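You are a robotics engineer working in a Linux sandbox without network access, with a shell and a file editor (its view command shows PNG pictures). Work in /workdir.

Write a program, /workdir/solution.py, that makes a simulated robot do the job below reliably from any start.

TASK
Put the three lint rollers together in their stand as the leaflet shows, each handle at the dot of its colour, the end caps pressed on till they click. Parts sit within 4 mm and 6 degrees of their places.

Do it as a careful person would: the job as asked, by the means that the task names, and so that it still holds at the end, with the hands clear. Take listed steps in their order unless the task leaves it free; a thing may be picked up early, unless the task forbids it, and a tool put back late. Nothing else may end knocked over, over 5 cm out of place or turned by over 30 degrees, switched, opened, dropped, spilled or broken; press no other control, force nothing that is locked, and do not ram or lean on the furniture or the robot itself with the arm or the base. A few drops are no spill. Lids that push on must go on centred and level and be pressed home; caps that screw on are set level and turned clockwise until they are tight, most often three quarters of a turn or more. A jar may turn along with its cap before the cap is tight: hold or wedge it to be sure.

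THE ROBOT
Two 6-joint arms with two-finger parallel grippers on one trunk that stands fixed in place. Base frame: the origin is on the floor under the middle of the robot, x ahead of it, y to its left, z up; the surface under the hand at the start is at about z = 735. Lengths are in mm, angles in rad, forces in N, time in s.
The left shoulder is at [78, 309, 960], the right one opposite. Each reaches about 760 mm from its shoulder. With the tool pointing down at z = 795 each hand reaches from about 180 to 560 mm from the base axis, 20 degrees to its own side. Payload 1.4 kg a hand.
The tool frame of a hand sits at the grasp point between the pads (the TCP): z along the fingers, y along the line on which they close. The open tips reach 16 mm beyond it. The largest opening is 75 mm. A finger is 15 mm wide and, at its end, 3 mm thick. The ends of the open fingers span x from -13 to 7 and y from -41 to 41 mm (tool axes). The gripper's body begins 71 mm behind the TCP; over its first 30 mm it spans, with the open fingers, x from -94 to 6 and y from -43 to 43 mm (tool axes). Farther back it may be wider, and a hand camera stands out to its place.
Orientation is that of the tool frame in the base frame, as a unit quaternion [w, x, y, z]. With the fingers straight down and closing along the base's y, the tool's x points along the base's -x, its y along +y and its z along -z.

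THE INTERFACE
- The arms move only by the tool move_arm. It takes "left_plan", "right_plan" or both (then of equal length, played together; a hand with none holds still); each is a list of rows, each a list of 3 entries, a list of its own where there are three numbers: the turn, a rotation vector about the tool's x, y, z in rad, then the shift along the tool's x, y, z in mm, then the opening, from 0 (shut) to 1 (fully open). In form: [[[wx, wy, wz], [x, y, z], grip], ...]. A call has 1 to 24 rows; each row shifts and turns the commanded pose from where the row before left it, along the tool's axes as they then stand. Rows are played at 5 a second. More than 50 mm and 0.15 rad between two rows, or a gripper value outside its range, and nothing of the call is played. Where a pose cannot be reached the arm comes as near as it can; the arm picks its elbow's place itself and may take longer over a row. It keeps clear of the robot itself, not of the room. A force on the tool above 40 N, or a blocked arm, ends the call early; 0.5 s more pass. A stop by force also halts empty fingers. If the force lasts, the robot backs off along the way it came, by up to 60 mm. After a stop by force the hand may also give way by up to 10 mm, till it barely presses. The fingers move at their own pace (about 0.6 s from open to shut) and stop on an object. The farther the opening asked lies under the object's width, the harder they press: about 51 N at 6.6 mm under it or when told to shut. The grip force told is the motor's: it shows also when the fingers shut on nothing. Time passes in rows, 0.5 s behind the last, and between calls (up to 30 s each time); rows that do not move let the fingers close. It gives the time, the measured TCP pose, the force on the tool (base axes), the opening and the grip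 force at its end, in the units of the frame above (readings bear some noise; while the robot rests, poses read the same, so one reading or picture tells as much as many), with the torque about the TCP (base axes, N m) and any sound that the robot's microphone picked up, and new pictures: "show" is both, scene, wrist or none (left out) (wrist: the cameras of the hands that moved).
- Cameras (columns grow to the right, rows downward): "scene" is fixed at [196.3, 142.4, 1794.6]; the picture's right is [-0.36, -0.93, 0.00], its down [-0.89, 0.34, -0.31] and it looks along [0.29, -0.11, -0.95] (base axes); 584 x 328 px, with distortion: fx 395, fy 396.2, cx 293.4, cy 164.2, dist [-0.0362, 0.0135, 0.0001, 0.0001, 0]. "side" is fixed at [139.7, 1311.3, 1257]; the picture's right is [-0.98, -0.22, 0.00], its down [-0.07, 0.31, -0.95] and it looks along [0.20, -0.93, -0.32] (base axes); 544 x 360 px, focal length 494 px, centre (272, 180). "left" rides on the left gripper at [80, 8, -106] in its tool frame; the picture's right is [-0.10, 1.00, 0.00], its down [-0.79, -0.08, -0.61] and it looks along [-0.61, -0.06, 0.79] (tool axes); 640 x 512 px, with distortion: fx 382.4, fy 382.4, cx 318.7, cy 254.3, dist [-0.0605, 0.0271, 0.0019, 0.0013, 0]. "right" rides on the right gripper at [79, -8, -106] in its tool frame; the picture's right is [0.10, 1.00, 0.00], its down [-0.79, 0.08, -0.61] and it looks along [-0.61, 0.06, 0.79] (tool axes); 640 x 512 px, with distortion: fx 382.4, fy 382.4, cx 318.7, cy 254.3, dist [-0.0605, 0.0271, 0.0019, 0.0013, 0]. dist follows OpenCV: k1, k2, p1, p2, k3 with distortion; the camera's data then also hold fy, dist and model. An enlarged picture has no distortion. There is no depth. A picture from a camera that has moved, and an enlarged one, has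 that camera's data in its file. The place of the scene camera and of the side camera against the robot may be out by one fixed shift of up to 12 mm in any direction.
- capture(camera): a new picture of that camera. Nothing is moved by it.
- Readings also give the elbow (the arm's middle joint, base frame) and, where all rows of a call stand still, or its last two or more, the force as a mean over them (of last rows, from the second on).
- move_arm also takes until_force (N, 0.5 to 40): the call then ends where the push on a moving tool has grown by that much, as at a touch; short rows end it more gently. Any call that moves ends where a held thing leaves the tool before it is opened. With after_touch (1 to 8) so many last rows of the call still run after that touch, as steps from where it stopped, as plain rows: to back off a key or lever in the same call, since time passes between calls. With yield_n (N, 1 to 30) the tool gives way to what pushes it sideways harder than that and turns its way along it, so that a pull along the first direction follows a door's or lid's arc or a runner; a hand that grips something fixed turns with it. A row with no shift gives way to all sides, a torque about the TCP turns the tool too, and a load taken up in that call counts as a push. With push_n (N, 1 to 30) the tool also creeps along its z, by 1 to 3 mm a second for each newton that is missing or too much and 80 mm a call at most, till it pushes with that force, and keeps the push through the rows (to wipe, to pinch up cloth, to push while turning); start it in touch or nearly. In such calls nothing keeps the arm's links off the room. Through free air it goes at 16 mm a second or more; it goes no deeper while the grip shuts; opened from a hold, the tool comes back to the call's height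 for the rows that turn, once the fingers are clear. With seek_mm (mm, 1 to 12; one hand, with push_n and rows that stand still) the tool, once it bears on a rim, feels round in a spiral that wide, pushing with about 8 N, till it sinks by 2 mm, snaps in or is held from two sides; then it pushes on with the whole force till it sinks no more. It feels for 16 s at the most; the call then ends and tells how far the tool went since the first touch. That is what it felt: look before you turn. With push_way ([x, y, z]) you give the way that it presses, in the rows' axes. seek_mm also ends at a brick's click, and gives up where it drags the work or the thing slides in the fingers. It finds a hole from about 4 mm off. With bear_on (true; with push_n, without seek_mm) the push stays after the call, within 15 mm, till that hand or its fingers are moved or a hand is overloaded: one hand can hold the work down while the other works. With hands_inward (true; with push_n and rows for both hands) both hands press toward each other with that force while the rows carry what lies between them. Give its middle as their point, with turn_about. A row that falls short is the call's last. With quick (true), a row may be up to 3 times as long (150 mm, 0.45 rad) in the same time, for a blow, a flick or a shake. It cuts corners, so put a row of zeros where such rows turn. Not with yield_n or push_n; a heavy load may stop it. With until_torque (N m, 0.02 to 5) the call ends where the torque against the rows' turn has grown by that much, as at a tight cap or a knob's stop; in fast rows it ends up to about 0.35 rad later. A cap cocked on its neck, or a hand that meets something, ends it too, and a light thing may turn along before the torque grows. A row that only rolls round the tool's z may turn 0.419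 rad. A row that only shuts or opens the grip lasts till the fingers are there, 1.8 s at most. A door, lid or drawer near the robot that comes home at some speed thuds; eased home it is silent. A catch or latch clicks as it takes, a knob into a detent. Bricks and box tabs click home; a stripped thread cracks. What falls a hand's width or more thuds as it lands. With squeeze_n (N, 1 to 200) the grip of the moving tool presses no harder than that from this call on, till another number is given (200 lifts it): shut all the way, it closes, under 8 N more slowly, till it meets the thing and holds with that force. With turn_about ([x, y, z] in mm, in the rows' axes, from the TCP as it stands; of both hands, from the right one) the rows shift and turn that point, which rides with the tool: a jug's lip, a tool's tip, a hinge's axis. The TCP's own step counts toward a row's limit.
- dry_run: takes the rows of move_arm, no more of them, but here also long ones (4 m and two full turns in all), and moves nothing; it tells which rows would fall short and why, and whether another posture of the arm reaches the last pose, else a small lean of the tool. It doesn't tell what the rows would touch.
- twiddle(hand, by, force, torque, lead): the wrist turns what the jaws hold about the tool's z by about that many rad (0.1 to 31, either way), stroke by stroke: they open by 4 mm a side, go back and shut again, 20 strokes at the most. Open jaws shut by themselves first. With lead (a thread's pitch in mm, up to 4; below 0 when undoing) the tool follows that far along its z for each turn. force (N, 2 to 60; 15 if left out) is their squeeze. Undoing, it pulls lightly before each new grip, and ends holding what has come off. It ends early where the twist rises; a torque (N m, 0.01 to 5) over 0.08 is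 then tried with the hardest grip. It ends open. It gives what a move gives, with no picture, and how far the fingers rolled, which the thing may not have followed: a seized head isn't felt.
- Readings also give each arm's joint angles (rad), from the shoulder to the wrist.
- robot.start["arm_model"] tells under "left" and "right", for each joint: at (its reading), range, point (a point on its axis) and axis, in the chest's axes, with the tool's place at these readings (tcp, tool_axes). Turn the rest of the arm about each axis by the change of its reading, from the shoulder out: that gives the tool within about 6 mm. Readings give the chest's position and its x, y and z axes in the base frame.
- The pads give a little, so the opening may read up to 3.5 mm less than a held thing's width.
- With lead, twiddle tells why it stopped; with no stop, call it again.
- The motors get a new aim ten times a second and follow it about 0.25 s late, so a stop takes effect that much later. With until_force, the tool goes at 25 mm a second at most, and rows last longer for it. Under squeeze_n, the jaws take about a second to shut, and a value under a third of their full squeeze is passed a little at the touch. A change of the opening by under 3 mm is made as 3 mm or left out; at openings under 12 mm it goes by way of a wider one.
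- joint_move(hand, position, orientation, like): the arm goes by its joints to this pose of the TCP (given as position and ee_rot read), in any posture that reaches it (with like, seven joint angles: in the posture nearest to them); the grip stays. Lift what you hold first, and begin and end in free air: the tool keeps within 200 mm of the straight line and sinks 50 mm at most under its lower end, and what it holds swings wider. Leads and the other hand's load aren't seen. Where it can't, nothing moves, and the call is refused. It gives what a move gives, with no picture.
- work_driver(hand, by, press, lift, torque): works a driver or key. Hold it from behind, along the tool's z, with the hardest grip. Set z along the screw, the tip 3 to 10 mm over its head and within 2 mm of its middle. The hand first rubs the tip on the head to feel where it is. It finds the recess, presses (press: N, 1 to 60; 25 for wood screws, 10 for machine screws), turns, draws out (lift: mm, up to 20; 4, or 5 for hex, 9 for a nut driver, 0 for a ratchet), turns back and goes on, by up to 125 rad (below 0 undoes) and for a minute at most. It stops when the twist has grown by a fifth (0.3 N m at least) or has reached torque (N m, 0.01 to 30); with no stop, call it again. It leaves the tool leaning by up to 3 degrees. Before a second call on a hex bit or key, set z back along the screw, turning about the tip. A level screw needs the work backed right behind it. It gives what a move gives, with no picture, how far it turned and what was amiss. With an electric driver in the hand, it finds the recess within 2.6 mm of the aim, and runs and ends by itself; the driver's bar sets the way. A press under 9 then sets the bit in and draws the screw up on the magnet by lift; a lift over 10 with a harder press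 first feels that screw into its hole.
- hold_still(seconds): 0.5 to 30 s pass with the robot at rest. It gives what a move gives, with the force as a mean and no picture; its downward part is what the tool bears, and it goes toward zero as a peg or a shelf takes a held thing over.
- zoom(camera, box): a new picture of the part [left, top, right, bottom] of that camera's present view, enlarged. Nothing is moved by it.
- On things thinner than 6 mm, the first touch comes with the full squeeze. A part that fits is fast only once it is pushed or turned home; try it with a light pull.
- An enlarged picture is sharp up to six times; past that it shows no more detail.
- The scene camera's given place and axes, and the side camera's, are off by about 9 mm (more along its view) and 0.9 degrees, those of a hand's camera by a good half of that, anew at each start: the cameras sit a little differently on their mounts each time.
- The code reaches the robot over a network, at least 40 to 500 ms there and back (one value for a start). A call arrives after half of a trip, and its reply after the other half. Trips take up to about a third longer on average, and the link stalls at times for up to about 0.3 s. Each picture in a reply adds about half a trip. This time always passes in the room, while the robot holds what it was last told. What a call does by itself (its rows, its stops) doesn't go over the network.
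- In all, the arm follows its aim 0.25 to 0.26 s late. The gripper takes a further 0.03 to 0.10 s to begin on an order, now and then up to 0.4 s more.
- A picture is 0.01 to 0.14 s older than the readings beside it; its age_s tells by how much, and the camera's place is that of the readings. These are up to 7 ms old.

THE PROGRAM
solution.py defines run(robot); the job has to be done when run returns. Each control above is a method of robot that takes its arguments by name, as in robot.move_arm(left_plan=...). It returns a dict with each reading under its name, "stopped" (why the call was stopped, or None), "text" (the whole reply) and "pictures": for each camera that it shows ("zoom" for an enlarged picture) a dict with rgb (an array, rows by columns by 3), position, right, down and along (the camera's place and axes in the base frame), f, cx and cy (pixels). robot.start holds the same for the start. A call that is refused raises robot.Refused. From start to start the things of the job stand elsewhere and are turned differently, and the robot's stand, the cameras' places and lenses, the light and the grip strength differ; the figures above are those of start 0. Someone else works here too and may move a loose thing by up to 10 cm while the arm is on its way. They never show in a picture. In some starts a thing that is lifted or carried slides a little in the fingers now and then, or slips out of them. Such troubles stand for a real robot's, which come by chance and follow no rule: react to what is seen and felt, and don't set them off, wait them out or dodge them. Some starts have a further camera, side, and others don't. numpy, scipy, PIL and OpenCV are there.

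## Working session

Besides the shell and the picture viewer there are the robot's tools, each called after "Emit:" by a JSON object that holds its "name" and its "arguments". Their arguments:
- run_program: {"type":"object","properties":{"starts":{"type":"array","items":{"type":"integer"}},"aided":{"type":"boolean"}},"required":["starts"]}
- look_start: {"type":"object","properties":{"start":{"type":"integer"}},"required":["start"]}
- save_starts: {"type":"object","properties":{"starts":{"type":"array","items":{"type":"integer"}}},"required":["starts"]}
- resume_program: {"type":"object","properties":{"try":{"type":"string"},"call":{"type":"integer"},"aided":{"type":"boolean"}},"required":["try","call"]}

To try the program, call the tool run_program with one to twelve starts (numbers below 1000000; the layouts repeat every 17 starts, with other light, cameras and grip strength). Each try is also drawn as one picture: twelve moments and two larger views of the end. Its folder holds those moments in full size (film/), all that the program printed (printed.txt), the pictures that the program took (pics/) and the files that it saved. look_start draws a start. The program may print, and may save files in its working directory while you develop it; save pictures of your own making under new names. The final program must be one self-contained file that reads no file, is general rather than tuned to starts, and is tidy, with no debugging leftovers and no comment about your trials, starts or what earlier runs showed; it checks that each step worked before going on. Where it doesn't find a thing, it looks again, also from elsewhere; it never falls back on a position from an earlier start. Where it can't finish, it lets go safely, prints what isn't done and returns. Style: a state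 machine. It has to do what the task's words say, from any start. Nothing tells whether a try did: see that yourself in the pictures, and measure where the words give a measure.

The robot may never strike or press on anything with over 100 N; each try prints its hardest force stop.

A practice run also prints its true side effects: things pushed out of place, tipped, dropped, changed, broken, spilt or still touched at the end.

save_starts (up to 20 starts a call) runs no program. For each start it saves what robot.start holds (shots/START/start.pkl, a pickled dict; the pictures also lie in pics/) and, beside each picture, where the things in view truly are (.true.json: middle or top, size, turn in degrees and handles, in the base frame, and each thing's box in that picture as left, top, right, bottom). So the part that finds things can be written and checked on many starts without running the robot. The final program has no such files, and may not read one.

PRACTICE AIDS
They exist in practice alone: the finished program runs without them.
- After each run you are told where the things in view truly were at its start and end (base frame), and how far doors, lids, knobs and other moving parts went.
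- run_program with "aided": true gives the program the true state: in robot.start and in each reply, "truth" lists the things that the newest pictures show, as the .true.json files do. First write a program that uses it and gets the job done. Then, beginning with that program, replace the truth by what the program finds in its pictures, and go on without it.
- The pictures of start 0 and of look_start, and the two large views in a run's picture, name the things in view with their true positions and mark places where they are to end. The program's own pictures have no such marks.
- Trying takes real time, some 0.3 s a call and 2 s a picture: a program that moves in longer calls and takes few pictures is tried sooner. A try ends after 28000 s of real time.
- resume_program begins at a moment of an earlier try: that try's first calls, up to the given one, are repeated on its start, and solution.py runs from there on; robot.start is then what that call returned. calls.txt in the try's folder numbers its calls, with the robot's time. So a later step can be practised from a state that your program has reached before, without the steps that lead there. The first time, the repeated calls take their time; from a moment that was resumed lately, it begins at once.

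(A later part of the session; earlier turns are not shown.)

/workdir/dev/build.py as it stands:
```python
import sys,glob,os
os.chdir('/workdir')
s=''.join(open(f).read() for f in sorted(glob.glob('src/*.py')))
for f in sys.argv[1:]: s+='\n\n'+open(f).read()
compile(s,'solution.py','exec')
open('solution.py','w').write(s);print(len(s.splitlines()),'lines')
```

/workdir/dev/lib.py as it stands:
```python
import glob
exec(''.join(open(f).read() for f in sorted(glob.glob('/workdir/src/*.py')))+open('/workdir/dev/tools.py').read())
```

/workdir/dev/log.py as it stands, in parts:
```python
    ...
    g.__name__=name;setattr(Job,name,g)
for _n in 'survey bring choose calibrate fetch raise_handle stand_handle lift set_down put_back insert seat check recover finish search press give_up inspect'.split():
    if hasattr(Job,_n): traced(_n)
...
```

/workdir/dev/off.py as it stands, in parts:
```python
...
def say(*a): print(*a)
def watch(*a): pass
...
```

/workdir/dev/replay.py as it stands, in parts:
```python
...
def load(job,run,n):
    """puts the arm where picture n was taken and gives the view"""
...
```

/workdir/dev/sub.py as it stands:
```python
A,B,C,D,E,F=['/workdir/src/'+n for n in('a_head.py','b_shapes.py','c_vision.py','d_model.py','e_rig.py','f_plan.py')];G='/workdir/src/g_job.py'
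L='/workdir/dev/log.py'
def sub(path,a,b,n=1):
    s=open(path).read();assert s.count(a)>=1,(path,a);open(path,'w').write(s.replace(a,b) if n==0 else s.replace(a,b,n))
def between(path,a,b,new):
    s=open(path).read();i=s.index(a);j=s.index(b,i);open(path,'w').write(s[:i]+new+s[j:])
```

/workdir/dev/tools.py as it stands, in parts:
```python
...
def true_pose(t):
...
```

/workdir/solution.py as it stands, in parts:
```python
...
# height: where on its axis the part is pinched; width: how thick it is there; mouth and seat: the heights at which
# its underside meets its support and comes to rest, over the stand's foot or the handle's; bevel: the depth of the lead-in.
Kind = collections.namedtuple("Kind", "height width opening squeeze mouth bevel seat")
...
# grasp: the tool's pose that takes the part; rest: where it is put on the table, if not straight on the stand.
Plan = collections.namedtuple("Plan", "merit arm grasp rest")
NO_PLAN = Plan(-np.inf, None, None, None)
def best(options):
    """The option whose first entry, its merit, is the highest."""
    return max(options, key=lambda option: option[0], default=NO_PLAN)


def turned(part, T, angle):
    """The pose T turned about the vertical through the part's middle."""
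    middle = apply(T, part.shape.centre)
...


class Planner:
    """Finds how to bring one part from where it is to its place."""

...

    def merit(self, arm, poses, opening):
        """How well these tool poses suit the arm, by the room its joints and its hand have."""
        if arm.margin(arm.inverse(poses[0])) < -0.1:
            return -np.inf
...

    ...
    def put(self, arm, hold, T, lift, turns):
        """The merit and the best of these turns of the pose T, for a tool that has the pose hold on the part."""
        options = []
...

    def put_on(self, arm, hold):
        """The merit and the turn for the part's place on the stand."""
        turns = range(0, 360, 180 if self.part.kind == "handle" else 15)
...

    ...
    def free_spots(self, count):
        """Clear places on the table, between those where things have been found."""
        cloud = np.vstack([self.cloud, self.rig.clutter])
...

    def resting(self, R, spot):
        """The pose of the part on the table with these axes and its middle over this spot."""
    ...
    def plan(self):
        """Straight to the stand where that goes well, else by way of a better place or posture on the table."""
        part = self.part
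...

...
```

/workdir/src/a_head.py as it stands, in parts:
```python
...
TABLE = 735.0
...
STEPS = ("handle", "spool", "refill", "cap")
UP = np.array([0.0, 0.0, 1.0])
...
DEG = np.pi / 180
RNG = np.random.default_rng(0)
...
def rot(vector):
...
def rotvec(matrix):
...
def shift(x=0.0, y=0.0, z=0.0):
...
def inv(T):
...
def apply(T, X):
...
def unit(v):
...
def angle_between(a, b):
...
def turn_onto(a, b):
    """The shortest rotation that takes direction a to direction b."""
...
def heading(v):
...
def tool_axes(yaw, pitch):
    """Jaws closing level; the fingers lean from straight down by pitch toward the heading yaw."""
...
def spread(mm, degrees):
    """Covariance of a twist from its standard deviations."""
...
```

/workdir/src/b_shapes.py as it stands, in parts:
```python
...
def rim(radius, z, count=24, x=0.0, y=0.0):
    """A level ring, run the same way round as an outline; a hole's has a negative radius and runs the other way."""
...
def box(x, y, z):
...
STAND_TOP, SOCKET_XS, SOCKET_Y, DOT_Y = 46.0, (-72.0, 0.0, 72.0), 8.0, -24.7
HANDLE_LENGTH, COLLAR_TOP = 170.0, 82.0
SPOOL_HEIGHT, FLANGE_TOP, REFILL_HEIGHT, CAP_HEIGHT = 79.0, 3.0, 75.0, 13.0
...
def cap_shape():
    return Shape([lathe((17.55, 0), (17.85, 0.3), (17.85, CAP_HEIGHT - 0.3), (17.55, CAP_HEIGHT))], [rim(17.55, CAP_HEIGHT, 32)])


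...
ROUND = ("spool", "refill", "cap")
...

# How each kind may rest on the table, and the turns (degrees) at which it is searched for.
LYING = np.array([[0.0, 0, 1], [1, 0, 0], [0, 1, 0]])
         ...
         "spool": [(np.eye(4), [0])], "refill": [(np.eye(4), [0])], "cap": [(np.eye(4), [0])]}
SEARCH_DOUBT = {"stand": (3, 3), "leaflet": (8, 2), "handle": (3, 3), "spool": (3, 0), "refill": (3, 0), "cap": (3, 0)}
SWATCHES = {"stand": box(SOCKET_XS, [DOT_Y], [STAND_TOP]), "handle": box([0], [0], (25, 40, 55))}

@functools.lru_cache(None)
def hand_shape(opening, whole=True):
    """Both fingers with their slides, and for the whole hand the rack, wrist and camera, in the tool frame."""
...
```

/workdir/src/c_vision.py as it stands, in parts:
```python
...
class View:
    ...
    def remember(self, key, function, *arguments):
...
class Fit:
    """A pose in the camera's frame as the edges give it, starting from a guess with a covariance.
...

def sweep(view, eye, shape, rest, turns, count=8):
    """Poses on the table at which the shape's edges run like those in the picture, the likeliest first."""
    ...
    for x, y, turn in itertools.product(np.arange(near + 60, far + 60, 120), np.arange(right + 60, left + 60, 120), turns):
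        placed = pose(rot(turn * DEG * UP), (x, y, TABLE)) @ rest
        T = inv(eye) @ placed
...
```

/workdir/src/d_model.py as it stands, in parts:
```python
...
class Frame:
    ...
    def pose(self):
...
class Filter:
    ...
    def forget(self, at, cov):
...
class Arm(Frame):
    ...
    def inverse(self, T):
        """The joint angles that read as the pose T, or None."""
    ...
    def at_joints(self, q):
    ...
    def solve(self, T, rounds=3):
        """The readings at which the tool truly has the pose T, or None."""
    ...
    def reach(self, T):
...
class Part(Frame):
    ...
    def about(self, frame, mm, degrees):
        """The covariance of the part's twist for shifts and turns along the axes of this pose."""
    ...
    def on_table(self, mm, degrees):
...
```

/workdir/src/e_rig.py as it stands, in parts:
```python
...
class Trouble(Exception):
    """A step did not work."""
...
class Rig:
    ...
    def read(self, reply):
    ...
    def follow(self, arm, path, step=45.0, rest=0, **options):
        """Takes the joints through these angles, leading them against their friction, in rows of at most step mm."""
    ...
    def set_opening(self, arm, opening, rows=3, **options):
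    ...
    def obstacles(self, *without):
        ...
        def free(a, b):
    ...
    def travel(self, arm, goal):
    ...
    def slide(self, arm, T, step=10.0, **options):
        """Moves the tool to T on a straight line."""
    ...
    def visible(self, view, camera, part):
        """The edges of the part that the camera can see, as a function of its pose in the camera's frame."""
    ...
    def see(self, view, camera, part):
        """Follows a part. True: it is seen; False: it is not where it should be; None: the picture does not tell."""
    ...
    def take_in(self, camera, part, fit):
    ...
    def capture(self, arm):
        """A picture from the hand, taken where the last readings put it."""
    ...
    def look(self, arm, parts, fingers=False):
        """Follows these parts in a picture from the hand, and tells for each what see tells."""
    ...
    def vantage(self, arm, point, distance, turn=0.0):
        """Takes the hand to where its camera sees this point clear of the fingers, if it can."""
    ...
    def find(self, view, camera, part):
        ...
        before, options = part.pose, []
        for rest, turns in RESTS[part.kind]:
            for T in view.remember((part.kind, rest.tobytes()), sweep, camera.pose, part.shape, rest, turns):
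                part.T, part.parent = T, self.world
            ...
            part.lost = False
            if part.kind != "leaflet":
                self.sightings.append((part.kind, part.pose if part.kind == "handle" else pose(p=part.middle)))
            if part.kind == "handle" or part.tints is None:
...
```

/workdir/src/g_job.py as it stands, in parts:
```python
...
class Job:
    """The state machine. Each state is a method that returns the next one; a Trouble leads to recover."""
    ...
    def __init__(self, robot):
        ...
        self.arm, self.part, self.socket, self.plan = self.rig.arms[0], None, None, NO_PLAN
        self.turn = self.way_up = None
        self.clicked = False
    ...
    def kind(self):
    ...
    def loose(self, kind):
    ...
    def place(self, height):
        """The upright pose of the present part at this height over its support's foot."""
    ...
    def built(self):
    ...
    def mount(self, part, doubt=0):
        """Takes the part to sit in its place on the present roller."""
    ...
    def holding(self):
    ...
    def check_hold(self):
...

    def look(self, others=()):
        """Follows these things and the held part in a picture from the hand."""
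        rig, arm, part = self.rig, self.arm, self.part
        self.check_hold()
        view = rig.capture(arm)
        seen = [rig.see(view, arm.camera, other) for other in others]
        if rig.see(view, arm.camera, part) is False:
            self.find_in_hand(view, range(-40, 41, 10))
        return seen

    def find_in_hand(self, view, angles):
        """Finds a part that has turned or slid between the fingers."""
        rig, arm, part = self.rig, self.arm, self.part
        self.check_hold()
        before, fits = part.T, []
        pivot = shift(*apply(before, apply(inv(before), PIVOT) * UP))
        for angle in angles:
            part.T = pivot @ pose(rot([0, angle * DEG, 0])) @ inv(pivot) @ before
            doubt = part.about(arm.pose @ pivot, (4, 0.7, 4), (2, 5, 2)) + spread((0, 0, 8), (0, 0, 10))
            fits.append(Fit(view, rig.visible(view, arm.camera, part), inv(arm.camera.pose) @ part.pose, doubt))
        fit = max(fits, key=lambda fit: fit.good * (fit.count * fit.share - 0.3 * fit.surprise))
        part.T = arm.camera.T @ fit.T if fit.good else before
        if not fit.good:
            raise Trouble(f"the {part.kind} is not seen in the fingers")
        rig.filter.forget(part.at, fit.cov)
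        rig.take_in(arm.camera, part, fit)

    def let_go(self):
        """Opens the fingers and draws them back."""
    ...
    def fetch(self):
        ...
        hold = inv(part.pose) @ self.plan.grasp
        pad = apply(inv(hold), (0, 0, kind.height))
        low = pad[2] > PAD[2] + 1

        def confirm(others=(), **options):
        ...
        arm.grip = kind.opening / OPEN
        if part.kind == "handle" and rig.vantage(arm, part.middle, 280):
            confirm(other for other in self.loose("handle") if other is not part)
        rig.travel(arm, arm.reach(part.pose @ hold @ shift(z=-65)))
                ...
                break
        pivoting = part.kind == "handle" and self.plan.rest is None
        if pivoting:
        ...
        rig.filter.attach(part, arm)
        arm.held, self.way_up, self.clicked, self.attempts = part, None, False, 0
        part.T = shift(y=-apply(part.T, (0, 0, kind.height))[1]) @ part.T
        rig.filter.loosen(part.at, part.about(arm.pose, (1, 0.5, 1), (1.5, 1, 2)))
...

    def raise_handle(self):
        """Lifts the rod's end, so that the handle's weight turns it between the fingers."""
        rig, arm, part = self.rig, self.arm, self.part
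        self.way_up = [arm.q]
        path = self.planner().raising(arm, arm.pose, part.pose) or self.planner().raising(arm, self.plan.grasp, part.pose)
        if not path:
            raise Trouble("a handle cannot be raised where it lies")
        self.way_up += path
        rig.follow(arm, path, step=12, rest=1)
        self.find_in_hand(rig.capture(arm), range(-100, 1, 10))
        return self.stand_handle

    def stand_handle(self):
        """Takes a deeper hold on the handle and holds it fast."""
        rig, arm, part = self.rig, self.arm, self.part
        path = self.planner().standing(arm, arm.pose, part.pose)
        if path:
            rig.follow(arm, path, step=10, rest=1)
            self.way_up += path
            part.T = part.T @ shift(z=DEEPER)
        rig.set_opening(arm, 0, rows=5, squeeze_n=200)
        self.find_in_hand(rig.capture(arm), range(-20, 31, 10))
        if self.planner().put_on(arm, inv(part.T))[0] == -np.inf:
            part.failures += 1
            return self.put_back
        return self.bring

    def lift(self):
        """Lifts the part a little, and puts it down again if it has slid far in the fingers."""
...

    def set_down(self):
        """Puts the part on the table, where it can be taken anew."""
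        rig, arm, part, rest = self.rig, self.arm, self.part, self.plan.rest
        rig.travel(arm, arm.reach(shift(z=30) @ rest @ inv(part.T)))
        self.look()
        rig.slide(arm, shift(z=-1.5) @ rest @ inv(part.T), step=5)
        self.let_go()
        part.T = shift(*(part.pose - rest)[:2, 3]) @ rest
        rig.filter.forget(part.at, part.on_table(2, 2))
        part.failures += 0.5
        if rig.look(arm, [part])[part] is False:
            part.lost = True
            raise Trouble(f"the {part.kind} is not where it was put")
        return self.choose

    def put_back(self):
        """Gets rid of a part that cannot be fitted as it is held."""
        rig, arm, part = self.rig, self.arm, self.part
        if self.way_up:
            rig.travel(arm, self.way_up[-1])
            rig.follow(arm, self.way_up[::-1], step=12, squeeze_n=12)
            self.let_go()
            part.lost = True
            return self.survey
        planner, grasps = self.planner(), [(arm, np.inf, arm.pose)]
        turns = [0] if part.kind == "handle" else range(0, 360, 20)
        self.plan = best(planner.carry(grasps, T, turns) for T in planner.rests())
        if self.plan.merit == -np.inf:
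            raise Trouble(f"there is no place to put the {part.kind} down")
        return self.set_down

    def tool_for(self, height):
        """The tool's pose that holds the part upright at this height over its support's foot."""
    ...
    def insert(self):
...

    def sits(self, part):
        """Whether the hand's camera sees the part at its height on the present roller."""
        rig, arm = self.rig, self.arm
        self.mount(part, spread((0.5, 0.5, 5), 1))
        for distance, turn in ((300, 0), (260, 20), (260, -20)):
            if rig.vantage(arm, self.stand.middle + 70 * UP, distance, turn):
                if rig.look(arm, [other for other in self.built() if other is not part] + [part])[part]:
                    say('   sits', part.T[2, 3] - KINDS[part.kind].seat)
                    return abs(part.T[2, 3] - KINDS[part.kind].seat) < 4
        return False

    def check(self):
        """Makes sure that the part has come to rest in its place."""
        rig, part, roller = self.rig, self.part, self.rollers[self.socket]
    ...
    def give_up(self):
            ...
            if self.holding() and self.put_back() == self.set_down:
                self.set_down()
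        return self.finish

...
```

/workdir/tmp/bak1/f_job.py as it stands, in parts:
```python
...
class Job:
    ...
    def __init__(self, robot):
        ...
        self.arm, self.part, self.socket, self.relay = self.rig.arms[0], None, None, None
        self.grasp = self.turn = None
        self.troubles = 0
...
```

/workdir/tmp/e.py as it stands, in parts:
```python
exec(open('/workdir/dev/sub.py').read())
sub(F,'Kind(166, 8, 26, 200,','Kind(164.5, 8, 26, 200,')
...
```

```bash
cd /workdir && mkdir -p tmp/bak4 && cp src/* tmp/bak4/ && cat > src/f_plan.py <<'E'


# ---------------------------------------------------------------- planning

# height: where on its axis the part is pinched; width: how thick it is there; mouth and seat: the heights at which
# its underside meets its support and comes to rest, over the stand's foot or the handle's; bevel: the depth of the lead-in;
# tilts: by how many degrees it may lean when it is let go on the table, so that it falls onto its foot (a cap: or its edge).
Kind = collections.namedtuple("Kind", "height width opening squeeze mouth bevel seat tilts")
KINDS = {"handle": Kind(140, 8, 28, 200, STAND_TOP, 4, 8, (0,)),
         "spool": Kind(54, 23, 50, 22, HANDLE_LENGTH, 1, COLLAR_TOP, (0, 10, 18)),
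         "refill": Kind(48, 38, 62, 12, COLLAR_TOP + SPOOL_HEIGHT, 1, COLLAR_TOP + FLANGE_TOP, (0, 10, 18)),
         "cap": Kind(8.5, 36, 56, 42, HANDLE_LENGTH, 1, COLLAR_TOP + SPOOL_HEIGHT, (0, 40, 105))}
ROD_END = HANDLE_LENGTH - 5.5    # where a lying handle is pinched to raise it
# Points of the tool: where the pads take a thing, where they take a low one, and where a loosely held rod turns.
PAD, TIP, PIVOT = (-3, 0, 2), (0, 0, 11), (6, 0, 11)

# grasp: the tool's pose that takes the part; rest: where it is put on the table, if not straight on the stand.
Plan = collections.namedtuple("Plan", "merit arm grasp rest")
NO_PLAN = Plan(-np.inf, None, None, None)


def best(options):
    """The option whose first entry, its merit, is the highest."""
    return max(options, key=lambda option: option[0], default=NO_PLAN)


def turned(part, T, angle):
    """The pose T turned about the vertical through the part's middle."""
    middle = apply(T, part.shape.centre)
    return shift(*middle) @ pose(rot(angle * UP)) @ shift(*-middle) @ T


def pitch_of(hold):
    """The pitch in degrees of a tool that has the pose hold on an upright part."""
    return np.arctan2(-hold[2, 0], -hold[2, 2]) / DEG


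class Planner:
    """Finds how to bring one part from where it is to its place."""

    def __init__(self, rig, part, place):
        self.rig, self.part, self.kind, self.place = rig, part, KINDS[part.kind], place
        self.cloud = rig.obstacles(part)
        self.crowd = np.vstack([self.cloud, rig.clutter])

    def merit(self, arm, poses, opening):
        """How well these tool poses suit the arm, by the room its joints and its hand have."""
        hand = hand_shape(opening)
        heights = apply(poses[0], hand.points[hand.points[:, 2] < 0])[:, 2] - TABLE
        if heights.min() < 6 or arm.margin(arm.inverse(poses[0])) < -0.1:
            return -np.inf
        margin = min(arm.margin(arm.solve(T, 1)) for T in poses)
        if margin < 0.06:
            return -np.inf
        gap, unknown = (min(hand.gap(cloud, T) for T in poses) for cloud in (self.cloud, self.rig.clutter))
        if gap < 4:
            return -np.inf
        aside = angle_between(poses[0][:3, 1], np.cross(UP, (poses[0] - arm.mount)[:3, 3])) / DEG
        return min(margin, 0.2) * 50 + min(margin, 0.45) * 20 + min(gap, 20) + 0.7 * np.clip(unknown, -20, 15) - 0.08 * aside

    def grasps(self, T, height=None):
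        """The ways to take the part from the pose T, the best first."""
        point = apply(T, (0, 0, height or self.kind.height))
        point[2] = max(point[2], TABLE + 8.5)
        pad = shift(*(TIP if point[2] < TABLE + 25 or self.part.kind == "cap" else PAD))
        found = []
        for arm, pitch in itertools.product(self.rig.arms, (-28, -20, -10, 0, 8, 15, 22, 30, 38, 46, 55)):
            if abs(T[2, 2]) > 0.9:
                yaws = heading((T - arm.mount)[:3, 3]) + np.array([0, -15, 15, -30, 30, -50, 50, -70, 70, -95, 95]) * DEG
            else:
                yaws = heading(T[:3, 2]) + np.array([0, np.pi])
            tools = [pose(tool_axes(yaw, pitch * DEG), point) @ inv(pad) for yaw in yaws]
            plans = [Plan(self.merit(arm, [tool, shift(z=35) @ tool, tool @ shift(z=-65)], self.kind.opening), arm, tool, None)
                     for tool in tools]
            found += [best(plans)] if self.part.kind in ROUND and len(yaws) > 2 else plans
        return sorted((plan for plan in found if plan.merit > -np.inf), key=lambda plan: -plan.merit)

    def put(self, arm, hold, T, lift, turns):
        """The merit and the best of these turns of the pose T, for a tool that has the pose hold on the part."""
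        options = []
        for turn in turns:
            tool = turned(self.part, T, turn * DEG) @ hold
            options.append((self.merit(arm, [tool, shift(z=lift) @ tool, tool @ shift(z=-60)], self.kind.width + 16), turn))
        return best(options)

    def put_on(self, arm, hold):
        """The merit and the turn for the part's place on the stand."""
        turns, pitch = range(0, 360, 15 if self.part.kind in ROUND else 180), pitch_of(hold)
        merit, turn = self.put(arm, hold, self.place(self.kind.seat), self.kind.mouth + 32 - self.kind.seat, turns)
        return merit - 0.15 * abs(pitch - 18) - max(0, -pitch) if -25 < pitch < 62 else -np.inf, turn

    def path(self, arm, ways, margin):
        """The joint angles for these pairs of poses of the tool and the handle, or None if one is out of reach or not free."""
        path = []
        for tool, T in ways[::-1]:
            path.insert(0, arm.solve(tool, 2))
            if arm.margin(path[0]) < margin or min(hand_shape(8).gap(self.cloud, tool), self.part.shape.gap(self.cloud, T)) < 6:
                return None
        return path

    def raising(self, arm, tool, T):
        """Joint angles that raise a lying handle's rod with its butt on the table, till the hand can stand it up."""
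        butt, pivot, rod = apply(T, (0, 0, 5)) - 4 * UP, apply(tool, PIVOT), unit(T[:3, 2] * (1, 1, 0))
        across, pitch = np.cross(rod, UP), np.arcsin(tool[:3, 2] @ rod) / DEG
        if tool[:3, 0] @ rod > 0:
            return None
        options = itertools.product(range(-10, 30, 5), range(0, 150, 30), (50, 45, 55))
        for last, drag, lean in sorted(options, key=lambda option: 8 * option[0] + option[1]):
            ways = []
            for k in np.linspace(0.1, 1, 7):
                angle = k * (last + 90 - lean) * DEG
                raised = shift(*(butt - (5 * angle + k * drag) * rod)) @ pose(rot(across * angle)) @ shift(*-butt)
                tilted = rot(across * k * k * (last - pitch) * DEG) @ tool[:3, :3]
                ways.append((pose(tilted, apply(raised, pivot)) @ inv(shift(*PIVOT)), raised @ T))
            path = self.path(arm, ways, 0.04)
            if path and self.standing(arm, *ways[-1], 0.12):
                return path
        return None

    def standing(self, arm, tool, T, margin):
        """Joint angles that turn a leaning handle upright, with its butt just over the table."""
        butt, turn = apply(T, (0, 0, 5)), rotvec(turn_onto(T[:3, 2], UP))
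        moves = [shift(*butt[:2], TABLE + 16) @ pose(rot(k * turn)) @ shift(*-butt) for k in np.linspace(0, 1, 5)]
        return self.path(arm, [(move @ tool, move @ T) for move in moves], margin)

    def direct(self, T):
        """The best plan that takes the part from the pose T straight to the stand, or that raises a lying handle."""
        if T[2, 2] > 0.9:
            pairs = [(plan, self.put_on(plan.arm, inv(T) @ plan.grasp)[0]) for plan in self.grasps(T)]
            return best(plan._replace(merit=0.7 * min(plan.merit, other) + 0.3 * max(plan.merit, other)) for plan, other in pairs)
        grasps = self.grasps(T, ROD_END) if self.part.kind == "handle" else []
        grasps.sort(key=lambda plan: 25 * plan.grasp[:3, 2] @ T[:3, 2] - plan.merit)
        return next((plan for plan in grasps if self.raising(plan.arm, plan.grasp, T)), NO_PLAN)

    def free_spots(self, count):
        """Clear places on the table, between those where things have been found."""
        ends = np.array(self.rig.sightings)[RNG.integers(len(self.rig.sightings), size=(400, 2)), :2]
        spots = ends[:, 0] + RNG.random((400, 1)) * (ends[:, 1] - ends[:, 0])
        room = np.array([np.linalg.norm(self.crowd[:, :2] - spot, axis=1).min() for spot in spots])
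        far = np.max([np.linalg.norm(spots - arm.mount[:2, 3], axis=1) for arm in self.rig.arms], 0)
        chosen = []
        for k in np.argsort(0.15 * far - np.minimum(room, 75)):
            if len(chosen) < count and room[k] > 32 and all(np.linalg.norm(spots[k] - other) > 50 for other in chosen):
                chosen.append(spots[k])
        return chosen

    def carry(self, plan, R, spot, turns):
        """The plan with the part put down at this spot, with the axes R turned by the best of these angles."""
        T = resting(self.part.shape, R, spot)
        merit, turn = self.put(plan.arm, inv(self.part.pose) @ plan.grasp, T, 35, turns)
        return plan._replace(merit=min(plan.merit, merit), rest=turned(self.part, T, turn * DEG))

    def carries(self, grasps, tilt):
        """For one free spot after another, the best plan that stands the part there, leaning by at most tilt."""
        holds = [inv(self.part.pose) @ plan.grasp for plan in grasps[:24]]
        pitches = [pitch_of(hold) - np.clip(pitch_of(hold) - 10, -tilt, tilt) for hold in holds]
        axes = [tool_axes(0, pitch * DEG) @ hold[:3, :3].T for hold, pitch in zip(holds, pitches)]
        axes = axes if tilt else [turn_onto(R[:, 2], UP) @ R for R in axes]
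        for spot in self.free_spots(10):
            yield best(self.carry(plan, R, spot, range(0, 360, 20)) for plan, R in zip(grasps, axes))

    def turn_round(self, grasps):
        """The plan that lays a lying part elsewhere, turned as far as can be to the heading at which it is easiest to raise."""
        part, spots = self.part, self.free_spots(12)
        for aside, spot in itertools.product((0, 30, -30, 60, -60, 90, -90), spots):
            way = (spot - self.rig.arms[0].mount[:2, 3]) * (-1 if part.kind in ROUND else 1)
            R = rot((heading(way) + aside * DEG - heading(part.pose[:3, 2])) * UP) @ part.pose[:3, :3]
            if part.shape.gap(self.crowd, resting(part.shape, R, spot)) > 15:
                plan = best(self.carry(plan, R, spot, [0]) for plan in grasps)
                if plan.merit > 0 and np.abs(plan.rest - part.pose)[:2].max(0) @ (0, 0, 100, 1) > 50:
                    return plan
        return NO_PLAN

    def plan(self):
        """Straight to the stand where that goes well, else by way of a better place or posture on the table."""
        part, direct = self.part, self.direct(self.part.pose)
        if direct.merit > (20 if part.upright else -np.inf):
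            return direct
        grasps = self.grasps(part.pose)
        if part.upright:
            enough = max(direct.merit, 0) + 5
            better = (plan for plan in self.carries(grasps, 0)
                      if plan.merit > (enough if direct.arm else -20) and self.direct(plan.rest).merit > enough)
            return next(better, direct)
        tilts = [tilt for tilt in self.kind.tilts if tilt < angle_between(part.pose[:3, 2], UP) / DEG - 45]
        return next((plan for tilt in tilts for plan in self.carries(grasps, tilt) if plan.merit > 0), None) or self.turn_round(grasps)
E
python3 - <<'E'
exec(open('/workdir/dev/sub.py').read())
between(B,'# How each kind may rest','SEARCH_DOUBT','''# How each kind may rest on the table, the usual way first: its tilt, its roll, and the turns at which it is searched for.
RESTS = {"stand": [(0, 0, range(0, 360, 6))], "leaflet": [(0, 0, range(-6, 7, 3))],
         "handle": [(90, 90, range(0, 360, 8)), (0, 0, range(0, 180, 15)), (86.2, 0, range(0, 360, 8))],
         "spool": [(0, 0, [0]), (95.6, 0, range(0, 360, 12))], "refill": [(0, 0, [0]), (90, 0, range(0, 180, 12))],
         "cap": [(0, 0, [0]), (180, 0, [0]), (90, 0, range(0, 360, 20))]}
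''')
sub(B,'''@functools.lru_cache(None)
def hand_shape''','''def resting(shape, R, spot):
    """The pose of a shape on the table with the axes R and its middle over this spot."""
    return pose(R, [*(spot - (R @ shape.centre)[:2]), TABLE - (shape.points @ R[2]).min()])


@functools.lru_cache(None)
def hand_shape''')
sub(B,'''(17.55, CAP_HEIGHT))], [rim(17.55, CAP_HEIGHT, 32)])''','''(17.55, CAP_HEIGHT))],
                 [rim(17.55, CAP_HEIGHT, 32), rim(-4.5, 0)])''')
sub(C,'def sweep(view, eye, shape, rest, turns, count=8):','def sweep(view, eye, shape, tilt, roll, turns, count=8):')
sub(C,'placed = pose(rot(turn * DEG * UP), (x, y, TABLE)) @ rest','placed = resting(shape, rot(turn * DEG * UP) @ rot([0, tilt * DEG, 0]) @ rot(roll * DEG * UP), (x, y))')
sub(E,'''        for rest, turns in RESTS[part.kind]:
            for T in view.remember((part.kind, rest.tobytes()), sweep, camera.pose, part.shape, rest, turns):''','''        for rest in RESTS[part.kind][:1 if part.tints is None else None]:
            for T in view.remember((part.kind, rest[0]), sweep, camera.pose, part.shape, *rest):''')
sub(E,'''self.sightings.append((part.kind, part.pose if part.kind == "handle" else pose(p=part.middle)))''','''self.sightings.append(part.middle)''')
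sub(E,'''if part.kind != "leaflet":
                self.sightings''','''if part.kind != "leaflet" and part.tints is None:
                self.sightings''')
sub(G,'self.turn = self.way_up = None','self.turn = None')
between(G,'    def look(self, others=()):','    def let_go','''    def look(self, others=()):
        """Follows these things and the held part in a picture from the hand."""
        rig, arm, part = self.rig, self.arm, self.part
        self.check_hold()
        view = rig.capture(arm)
        seen = [rig.see(view, arm.camera, other) for other in others]
        if rig.see(view, arm.camera, part) is False and not self.find_in_hand(view, range(-40, 41, 10)):
            raise Trouble(f"the {part.kind} is not seen in the fingers")
        return seen

    def find_in_hand(self, view, angles):
        """Finds a part that has turned or slid between the fingers."""
        rig, arm, part = self.rig, self.arm, self.part
        before, fits = part.T, []
        pivot = shift(*apply(before, apply(inv(before), PIVOT) * UP))
        for angle in angles:
            part.T = pivot @ pose(rot([0, angle * DEG, 0])) @ inv(pivot) @ before
            doubt = part.about(arm.pose @ pivot, (4, 0.7, 4), (2, 5, 2)) + spread((0, 0, 8), (0, 0, 10))
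            fits.append(Fit(view, rig.visible(view, arm.camera, part), inv(arm.camera.pose) @ part.pose, doubt))
        fit = max(fits, key=lambda fit: fit.good * (fit.count * fit.share - 0.3 * fit.surprise))
        part.T = arm.camera.T @ fit.T if fit.good else before
        if fit.good:
            rig.filter.forget(part.at, fit.cov)
            rig.take_in(arm.camera, part, fit)
        return fit.good

''')
sub(G,'''        pad = apply(inv(hold), (0, 0, kind.height))
        low = pad[2] > PAD[2] + 1
''','''        low = apply(self.plan.grasp, TIP)[2] < TABLE + 25
        pad = TIP if low else PAD
''')
sub(G,'''        if part.kind == "handle" and rig.vantage(arm, part.middle, 280):
            confirm(other for other in self.loose("handle") if other is not part)''','''        if not part.upright and rig.vantage(arm, part.middle, 280):
            confirm(other for other in self.loose("handle") if other is not part)''')
sub(G,'pivoting = part.kind == "handle" and self.plan.rest is None','pivoting = not part.upright and self.plan.rest is None')
sub(G,'''        arm.held, self.way_up, self.clicked, self.attempts = part, None, False, 0
        part.T = shift(y=-apply(part.T, (0, 0, kind.height))[1]) @ part.T''','''        arm.held, self.clicked, self.attempts = part, False, 0
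        part.T = shift(y=-apply(part.T, apply(hold, pad) * UP)[1]) @ part.T''')
between(G,'    def raise_handle(self):','    def lift(self):','''    def raise_handle(self):
        """Lifts the rod's end, so that the handle's weight turns it between the fingers."""
        rig, arm, part, planner = self.rig, self.arm, self.part, self.planner()
        path = [arm.q] + (planner.raising(arm, arm.pose, part.pose) or planner.raising(arm, self.plan.grasp, part.pose) or [])
        rig.follow(arm, path[1:], step=12, rest=1)
        if self.holding() and self.find_in_hand(rig.capture(arm), range(-100, 1, 10)) and 0.3 < part.pose[2, 2]:
            if planner.standing(arm, arm.pose, part.pose, 0.04):
                return self.stand_handle
        rig.follow(arm, path[::-1], step=12)
        self.let_go()
        part.lost = True
        raise Trouble("a handle has not come up with the fingers")

    def stand_handle(self):
        """Holds the handle fast and turns it upright over its butt, to stand it on the table."""
        rig, arm, part = self.rig, self.arm, self.part
        self.plan = self.plan._replace(rest=part.pose)
        rig.set_opening(arm, 0, rows=5, squeeze_n=200)
        rig.follow(arm, self.planner().standing(arm, arm.pose, part.pose, 0) or [], step=12, rest=1)
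        self.look()
        self.plan = self.plan._replace(rest=resting(part.shape, turn_onto(part.pose[:3, 2], UP) @ part.pose[:3, :3], part.middle[:2]))
        rig.slide(arm, shift(z=8) @ self.plan.rest @ inv(part.T), step=5)
        return self.release

''')
between(G,'    def set_down(self):','    def tool_for','''    def set_down(self):
        """Carries the part to its place on the table, where it can be taken anew."""
        self.rig.travel(self.arm, self.arm.reach(shift(z=30) @ self.plan.rest @ inv(self.part.T)))
        self.part.failures += 0.5
        return self.release

    def release(self):
        """Lowers the part onto the table, lets go, and sees how it has come to rest."""
        rig, arm, part, rest = self.rig, self.arm, self.part, self.plan.rest
        self.look()
        rig.slide(arm, shift(z=-1.5) @ rest @ inv(part.T), step=5)
        watch(rig, part.middle, 3)
        self.let_go()
        axis = UP * np.round(rest[2, 2]) if abs(rest[2, 2]) > 0.5 else rest[:3, 2] * (1, 1, abs(rest[2, 2]) < 0.12)
        part.T = resting(part.shape, turn_onto(part.pose[:3, 2], axis) @ part.pose[:3, :3], part.middle[:2])
        rig.filter.forget(part.at, part.on_table(2 + 25 * angle_between(rest[:3, 2], axis), 3))
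        if rig.look(arm, [part])[part] is False:
            part.lost = True
            raise Trouble(f"the {part.kind} is not where it was put")
        return self.choose

    def put_back(self):
        """Gets rid of a part that cannot be fitted as it is held."""
        planner, grasps = self.planner(), [Plan(np.inf, self.arm, self.arm.pose, None)]
        plans = (plan for tilt in (*self.kind.tilts, 180) for plan in planner.carries(grasps, tilt) if plan.merit > -np.inf)
        self.plan = next(plans, NO_PLAN)
        if self.plan.rest is None:
            raise Trouble(f"there is no place to put the {self.part.kind} down")
        return self.set_down

''')
between(G,'    def sits(self, part):','    def check(self):','''    def sits(self, part):
        """Whether the hand's camera sees the part at its height on the present roller, or at least nothing against that."""
        rig, arm, verdicts = self.rig, self.arm, []
        self.mount(part, spread((0.5, 0.5, 5), 1))
        for distance, turn in ((300, 0), (260, 20), (260, -20)):
            if rig.vantage(arm, self.stand.middle + 70 * UP, distance, turn):
                verdicts.append(rig.look(arm, [other for other in self.built() if other is not part] + [part])[part])
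                if verdicts[-1]:
                    say('   sits', part.T[2, 3] - KINDS[part.kind].seat)
                    return abs(part.T[2, 3] - KINDS[part.kind].seat) < 4
        return False not in verdicts

''')
sub(G,'''                self.set_down()
''','''                self.set_down()()
''')
sub(L,'stand_handle lift','stand_handle release lift')
E
cat dev/plans.py dev/off.py
```

```text
# offline: plan every part of every layout from the true poses, in order
exec(open('/workdir/dev/off.py').read())
def true_job(s):
    class R: Refused=KeyError
    r=R();r.start=pickle.load(open(f'/workdir/shots/{s}/start.pkl','rb'));job=Job(r);rig=job.rig;seen={}
    for f in glob.glob(f'/workdir/shots/{s}/pics/*.true.json'):
        for t in json.load(open(f))['things']: seen[(t['name'],tuple(t['centre']))]=t
    other=[]
    for t in seen.values():
        k,T=true_pose(t)
        if 'lint roller leaflet' in t['name']: k,T='leaflet',pose(rot((t['yaw']+90)*DEG*UP),[*t['centre'][:2],735])
        if k is None:
            if 'leaflet' not in t['name']: other.append(box(*[np.linspace(c-e/2,c+e/2,4) for c,e in zip(t['centre'],np.minimum(t['size'],60))]))
            continue
        p=[p for p in rig.parts if p.kind==k and p.lost][0];p.T=T;p.lost=False
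        if k!='leaflet': rig.sightings.append((k,T if k=='handle' else pose(p=p.middle)))
    rig.clutter=np.vstack(other+[np.zeros((0,3))]);return job
if __name__=='__main__':
  for s in map(int,sys.argv[1:]):
    job=true_job(s);rig=job.rig;out=[];t=time.time()
    for step,kind in enumerate(STEPS):
        parts=sorted([p for p in job.loose(kind) if not p.lost],key=lambda p:np.linalg.norm(p.middle-job.stand.middle))
        for k,part in enumerate(parts):
            if len(job.rollers[k])!=step: continue
            job.part,job.socket=part,k;p=job.planner().plan();d=lambda p:'NONE' if p.arm is None else f'{p.arm.name[0]}{p.merit:.0f}/p{np.degrees(np.arctan2(-p.grasp[2,0],-p.grasp[2,2])):.0f}'
            txt=d(p)
            if p.merit<20 or p.rest is not None: txt+=str(part.middle[:2].astype(int))
            if p.rest is not None: part.T=p.rest;txt+='>'+d(job.planner().plan())
            out.append(txt);part.T=job.place(KINDS[kind].seat);job.rollers[k].append(part)
    print(s,f'{time.time()-t:.0f}s',' '.join(out),flush=True)
exec(open('/workdir/dev/lib.py').read())
def say(*a): print(*a)
def watch(*a): pass
class Un(pickle.Unpickler):
    def persistent_load(s,i): return None if i=='spy' else SHAPES[i[1:]] if i[0]=='S' else globals()[i[1:]]
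    def find_class(s,m,n): return globals()[n] if n in('Plan','Job','Rig','Filter','Frame','Arm','Part','View') else super().find_class(m,n)
def job_of(pattern): return Un(open(sorted(glob.glob('/workdir/runs/'+pattern))[-1],'rb')).load()
```

```bash
cd /workdir && nproc && cat > dev/plans.py <<'E'
# offline: plan every part of every layout from the true poses, in order
exec(open('/workdir/dev/off.py').read())
def true_job(s):
    class R: Refused=KeyError
    r=R();r.start=pickle.load(open(f'/workdir/shots/{s}/start.pkl','rb'));job=Job(r);rig=job.rig;seen={}
    for f in glob.glob(f'/workdir/shots/{s}/pics/*.true.json'):
        for t in json.load(open(f))['things']: seen[(t['name'],tuple(t['centre']))]=t
    other=[]
    for t in seen.values():
        k,T=true_pose(t)
        if 'lint roller leaflet' in t['name']: k,T='leaflet',pose(rot((t['yaw']+90)*DEG*UP),[*t['centre'][:2],735])
        if k is None:
            if 'leaflet' not in t['name']: other.append(box(*[np.linspace(c-e/2,c+e/2,4) for c,e in zip(t['centre'],np.minimum(t['size'],60))]))
            continue
        p=[p for p in rig.parts if p.kind==k and p.lost][0];p.T=T;p.lost=False
        if k!='leaflet': rig.sightings.append(p.middle)
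    rig.clutter=np.vstack(other+[np.zeros((0,3))]);return job
def chain(job,part,limit=5):
    txt=''
    for n in range(limit):
        pl=job.planner();p=pl.plan()
        if p.arm is None: return txt+'NONE'+str(part.middle[:2].astype(int)),False
        txt+=f'{p.arm.name[0]}{p.merit:.0f}/p{np.degrees(np.arctan2(-p.grasp[2,0],-p.grasp[2,2])):.0f}'
        if p.rest is None and part.upright: return txt,True
        if p.rest is None:
            q=pl.raising(p.arm,p.grasp,part.pose)[-1];tool=p.arm.at_joints(q);rod=part.pose[:3,2];piv=apply(tool,PIVOT)
            h=piv[2]-TABLE-8;butt=piv-unit(rod*(1,1,0))*np.sqrt(153**2-h*h);part.T=resting(part.shape,turn_onto(rod,UP)@part.pose[:3,:3],butt[:2]);txt+='^'
        else:
            rest=p.rest;axis=UP*np.round(rest[2,2]) if abs(rest[2,2])>0.5 else rest[:3,2]*(1,1,abs(rest[2,2])<0.12)
            txt+='>' if abs(rest[2,2]-part.pose[2,2])<.1 else f'/t{np.degrees(np.arccos(min(1,rest[2,2]))):.0f}>'
            part.T=resting(part.shape,turn_onto(rest[:3,2],axis)@rest[:3,:3],apply(rest,part.shape.centre)[:2])
    return txt+'LOOP',False
def layout(s,drop=None,rng=None):
    job=true_job(s);rig=job.rig;out=[];t=time.time()
    for step,kind in enumerate(STEPS):
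        parts=sorted([p for p in job.loose(kind) if not p.lost],key=lambda p:np.linalg.norm(p.middle-job.stand.middle))
        for k,part in enumerate(parts):
            if len(job.rollers[k])!=step: continue
            job.part,job.socket=part,k
            if drop is None: out.append(chain(job,part)[0])
            elif kind==drop and k==s%3:
                home=part.middle[:2]
                for n in range(4):
                    tilt,roll,_=RESTS[kind][0 if kind=='handle' else 1 if n%4 or kind!='cap' else 2]
                    while True:
                        spot=home+rng.random()*(job.stand.middle[:2]-home)+rng.normal(0,70,2)
                        part.T=resting(part.shape,rot(rng.uniform(0,6.3)*UP)@rot([0,tilt*DEG,0])@rot(roll*DEG*UP),spot)
                        if part.shape.gap(rig.obstacles(part),part.T)>1 and spot[0]>170: break
                    out.append(chain(job,part)[0]+' |')
            part.T=job.place(KINDS[kind].seat);job.rollers[k].append(part)
    print(s,f'{time.time()-t:.0f}s',' '.join(out),flush=True)
if __name__=='__main__':
    drop=sys.argv[1] if sys.argv[1] in STEPS else None
    for s in map(int,sys.argv[1+bool(drop):]): layout(s,drop,np.random.default_rng(s))
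E
head -20 dev/lib.py; export OMP_NUM_THREADS=1; seq 0 16 | xargs -P 4 -n 1 python3 dev/plans.py 2>&1 | sort -n | cut -c1-260
```

```text
2
import glob
exec(''.join(open(f).read() for f in sorted(glob.glob('/workdir/src/*.py')))+open('/workdir/dev/tools.py').read())
0 22s l49/p15^l47/p30 l49/p22^l46/p22 l48/p22^l47/p22 l43/p38 l44/p30 l45/p30 r43/p46 r35/p55 l43/p30 l39/p30 l39/p30 l36/p46
1 32s l48/p-0^l47/p15 l47/p15^l47/p15 l46/p-0^l47/p15 l44/p22 l45/p15 l44/p22 l45/p15 l43/p22 l42/p38 l40/p15 l39/p15 l40/p15
2 20s l40/p22^l47/p22 l49/p15^l47/p30 l46/p15^l46/p38 l45/p30 l37/p46 l43/p46 l43/p46 l41/p38 r42/p55 l37/p38 l39/p30 l38/p38
3 27s l47/p8^l48/p22 l48/p15^l47/p22 l47/p22^l46/p22 l33/p15 l45/p30 l44/p22 l44/p30 l42/p22 r41/p55 l37/p38 l40/p22 l40/p22
4 30s l46/p8^l48/p15 l48/p22^l49/p15 l47/p22^l49/p22 l44/p22 l45/p22 l45/p22 l45/p22 l44/p22 l45/p22 l40/p15 l40/p22 l40/p22
5 68s l36/p8>l40/p-10/t0>l48/p15 l44/p-10^l47/p15 l43/p-10^l46/p15 l43/p15 l46/p22 l38/p8 l44/p15 l43/p22 l44/p22 l37/p22 l37/p15 l38/p15
6 31s l43/p-0^l48/p15 l48/p8^l47/p22 l47/p15^l46/p22 l44/p22 l44/p22 l45/p22 l46/p22 l42/p30 l42/p22 l40/p22 l39/p22 l40/p22
7 21s l35/p15^l48/p22 l48/p15^l47/p30 l48/p30^l45/p38 l45/p30 l45/p30 l43/p38 l45/p30 l41/p30 r32/p55 l39/p22 l39/p30 l38/p30
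8 25s l48/p8^l49/p22 l49/p8^l48/p22 l48/p15^l47/p22 l45/p22 l44/p30 l44/p30 l45/p22 l41/p30 r44/p38 l40/p22 l38/p38 l39/p30
9 34s l47/p-10^l47/p22 l48/p-0^l48/p15 l45/p-0^l47/p15 l45/p22 l44/p22 l45/p22 l45/p22 l43/p30 r44/p38 l39/p22 l40/p22 l39/p22
10 25s l47/p8^l48/p22 l47/p8^l47/p22 l48/p22^l45/p30 l45/p22 l43/p30 l43/p30 l44/p22 l43/p22 l42/p30 l40/p22 l39/p22 l39/p22
11 75s l37/p-10/t0>l49/p22 l46/p-10^l47/p15 l47/p-0^l46/p15 l43/p15 l37/p8 l45/p22 l39/p8 l44/p22 r45/p30 l38/p22 r38/p38 r43/p-20>l40/p22
12 40s l42/p-10^l48/p15 l48/p-0^l48/p15 l47/p-0^l47/p15 l44/p22 l34/p8 l44/p22 l45/p22 l43/p22 l42/p15 l39/p22 l40/p22 r43/p-28>l39/p15
13 41s l36/p-10^l48/p15 l45/p-10^l47/p15 l47/p-0^l46/p15 l43/p22 l46/p22 l44/p22 l46/p22 l44/p22 r43/p46 l37/p15 l40/p15 r43/p-28>l38/p22
14 48s l39/p8^l49/p15 l44/p-10^l47/p15 l46/p-10^l46/p22 l45/p22 r36/p38 r33/p55 l45/p22 l44/p22 r44/p30 l40/p15 r37/p-28>l39/p15 l39/p30
15 23s l49/p15^l48/p22 l49/p8^l49/p22 l47/p8^l48/p15 l44/p30 l45/p22 l46/p22 l43/p38 l43/p30 l43/p38 l40/p22 l40/p22 l40/p22
16 41s l37/p-10/t0>l47/p22 l49/p15^l47/p15 l47/p-0^l47/p15 r45/p30 l45/p22 l30/p-0 r40/p46 r41/p38 l43/p30 r40/p22 l38/p-20>l39/p15 l40/p15
```

```bash
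cd /workdir && ls tmp/zoom; python3 dev/build.py dev/log.py
```

```text
1867 lines
ls: cannot access 'tmp/zoom': No such file or directory
```

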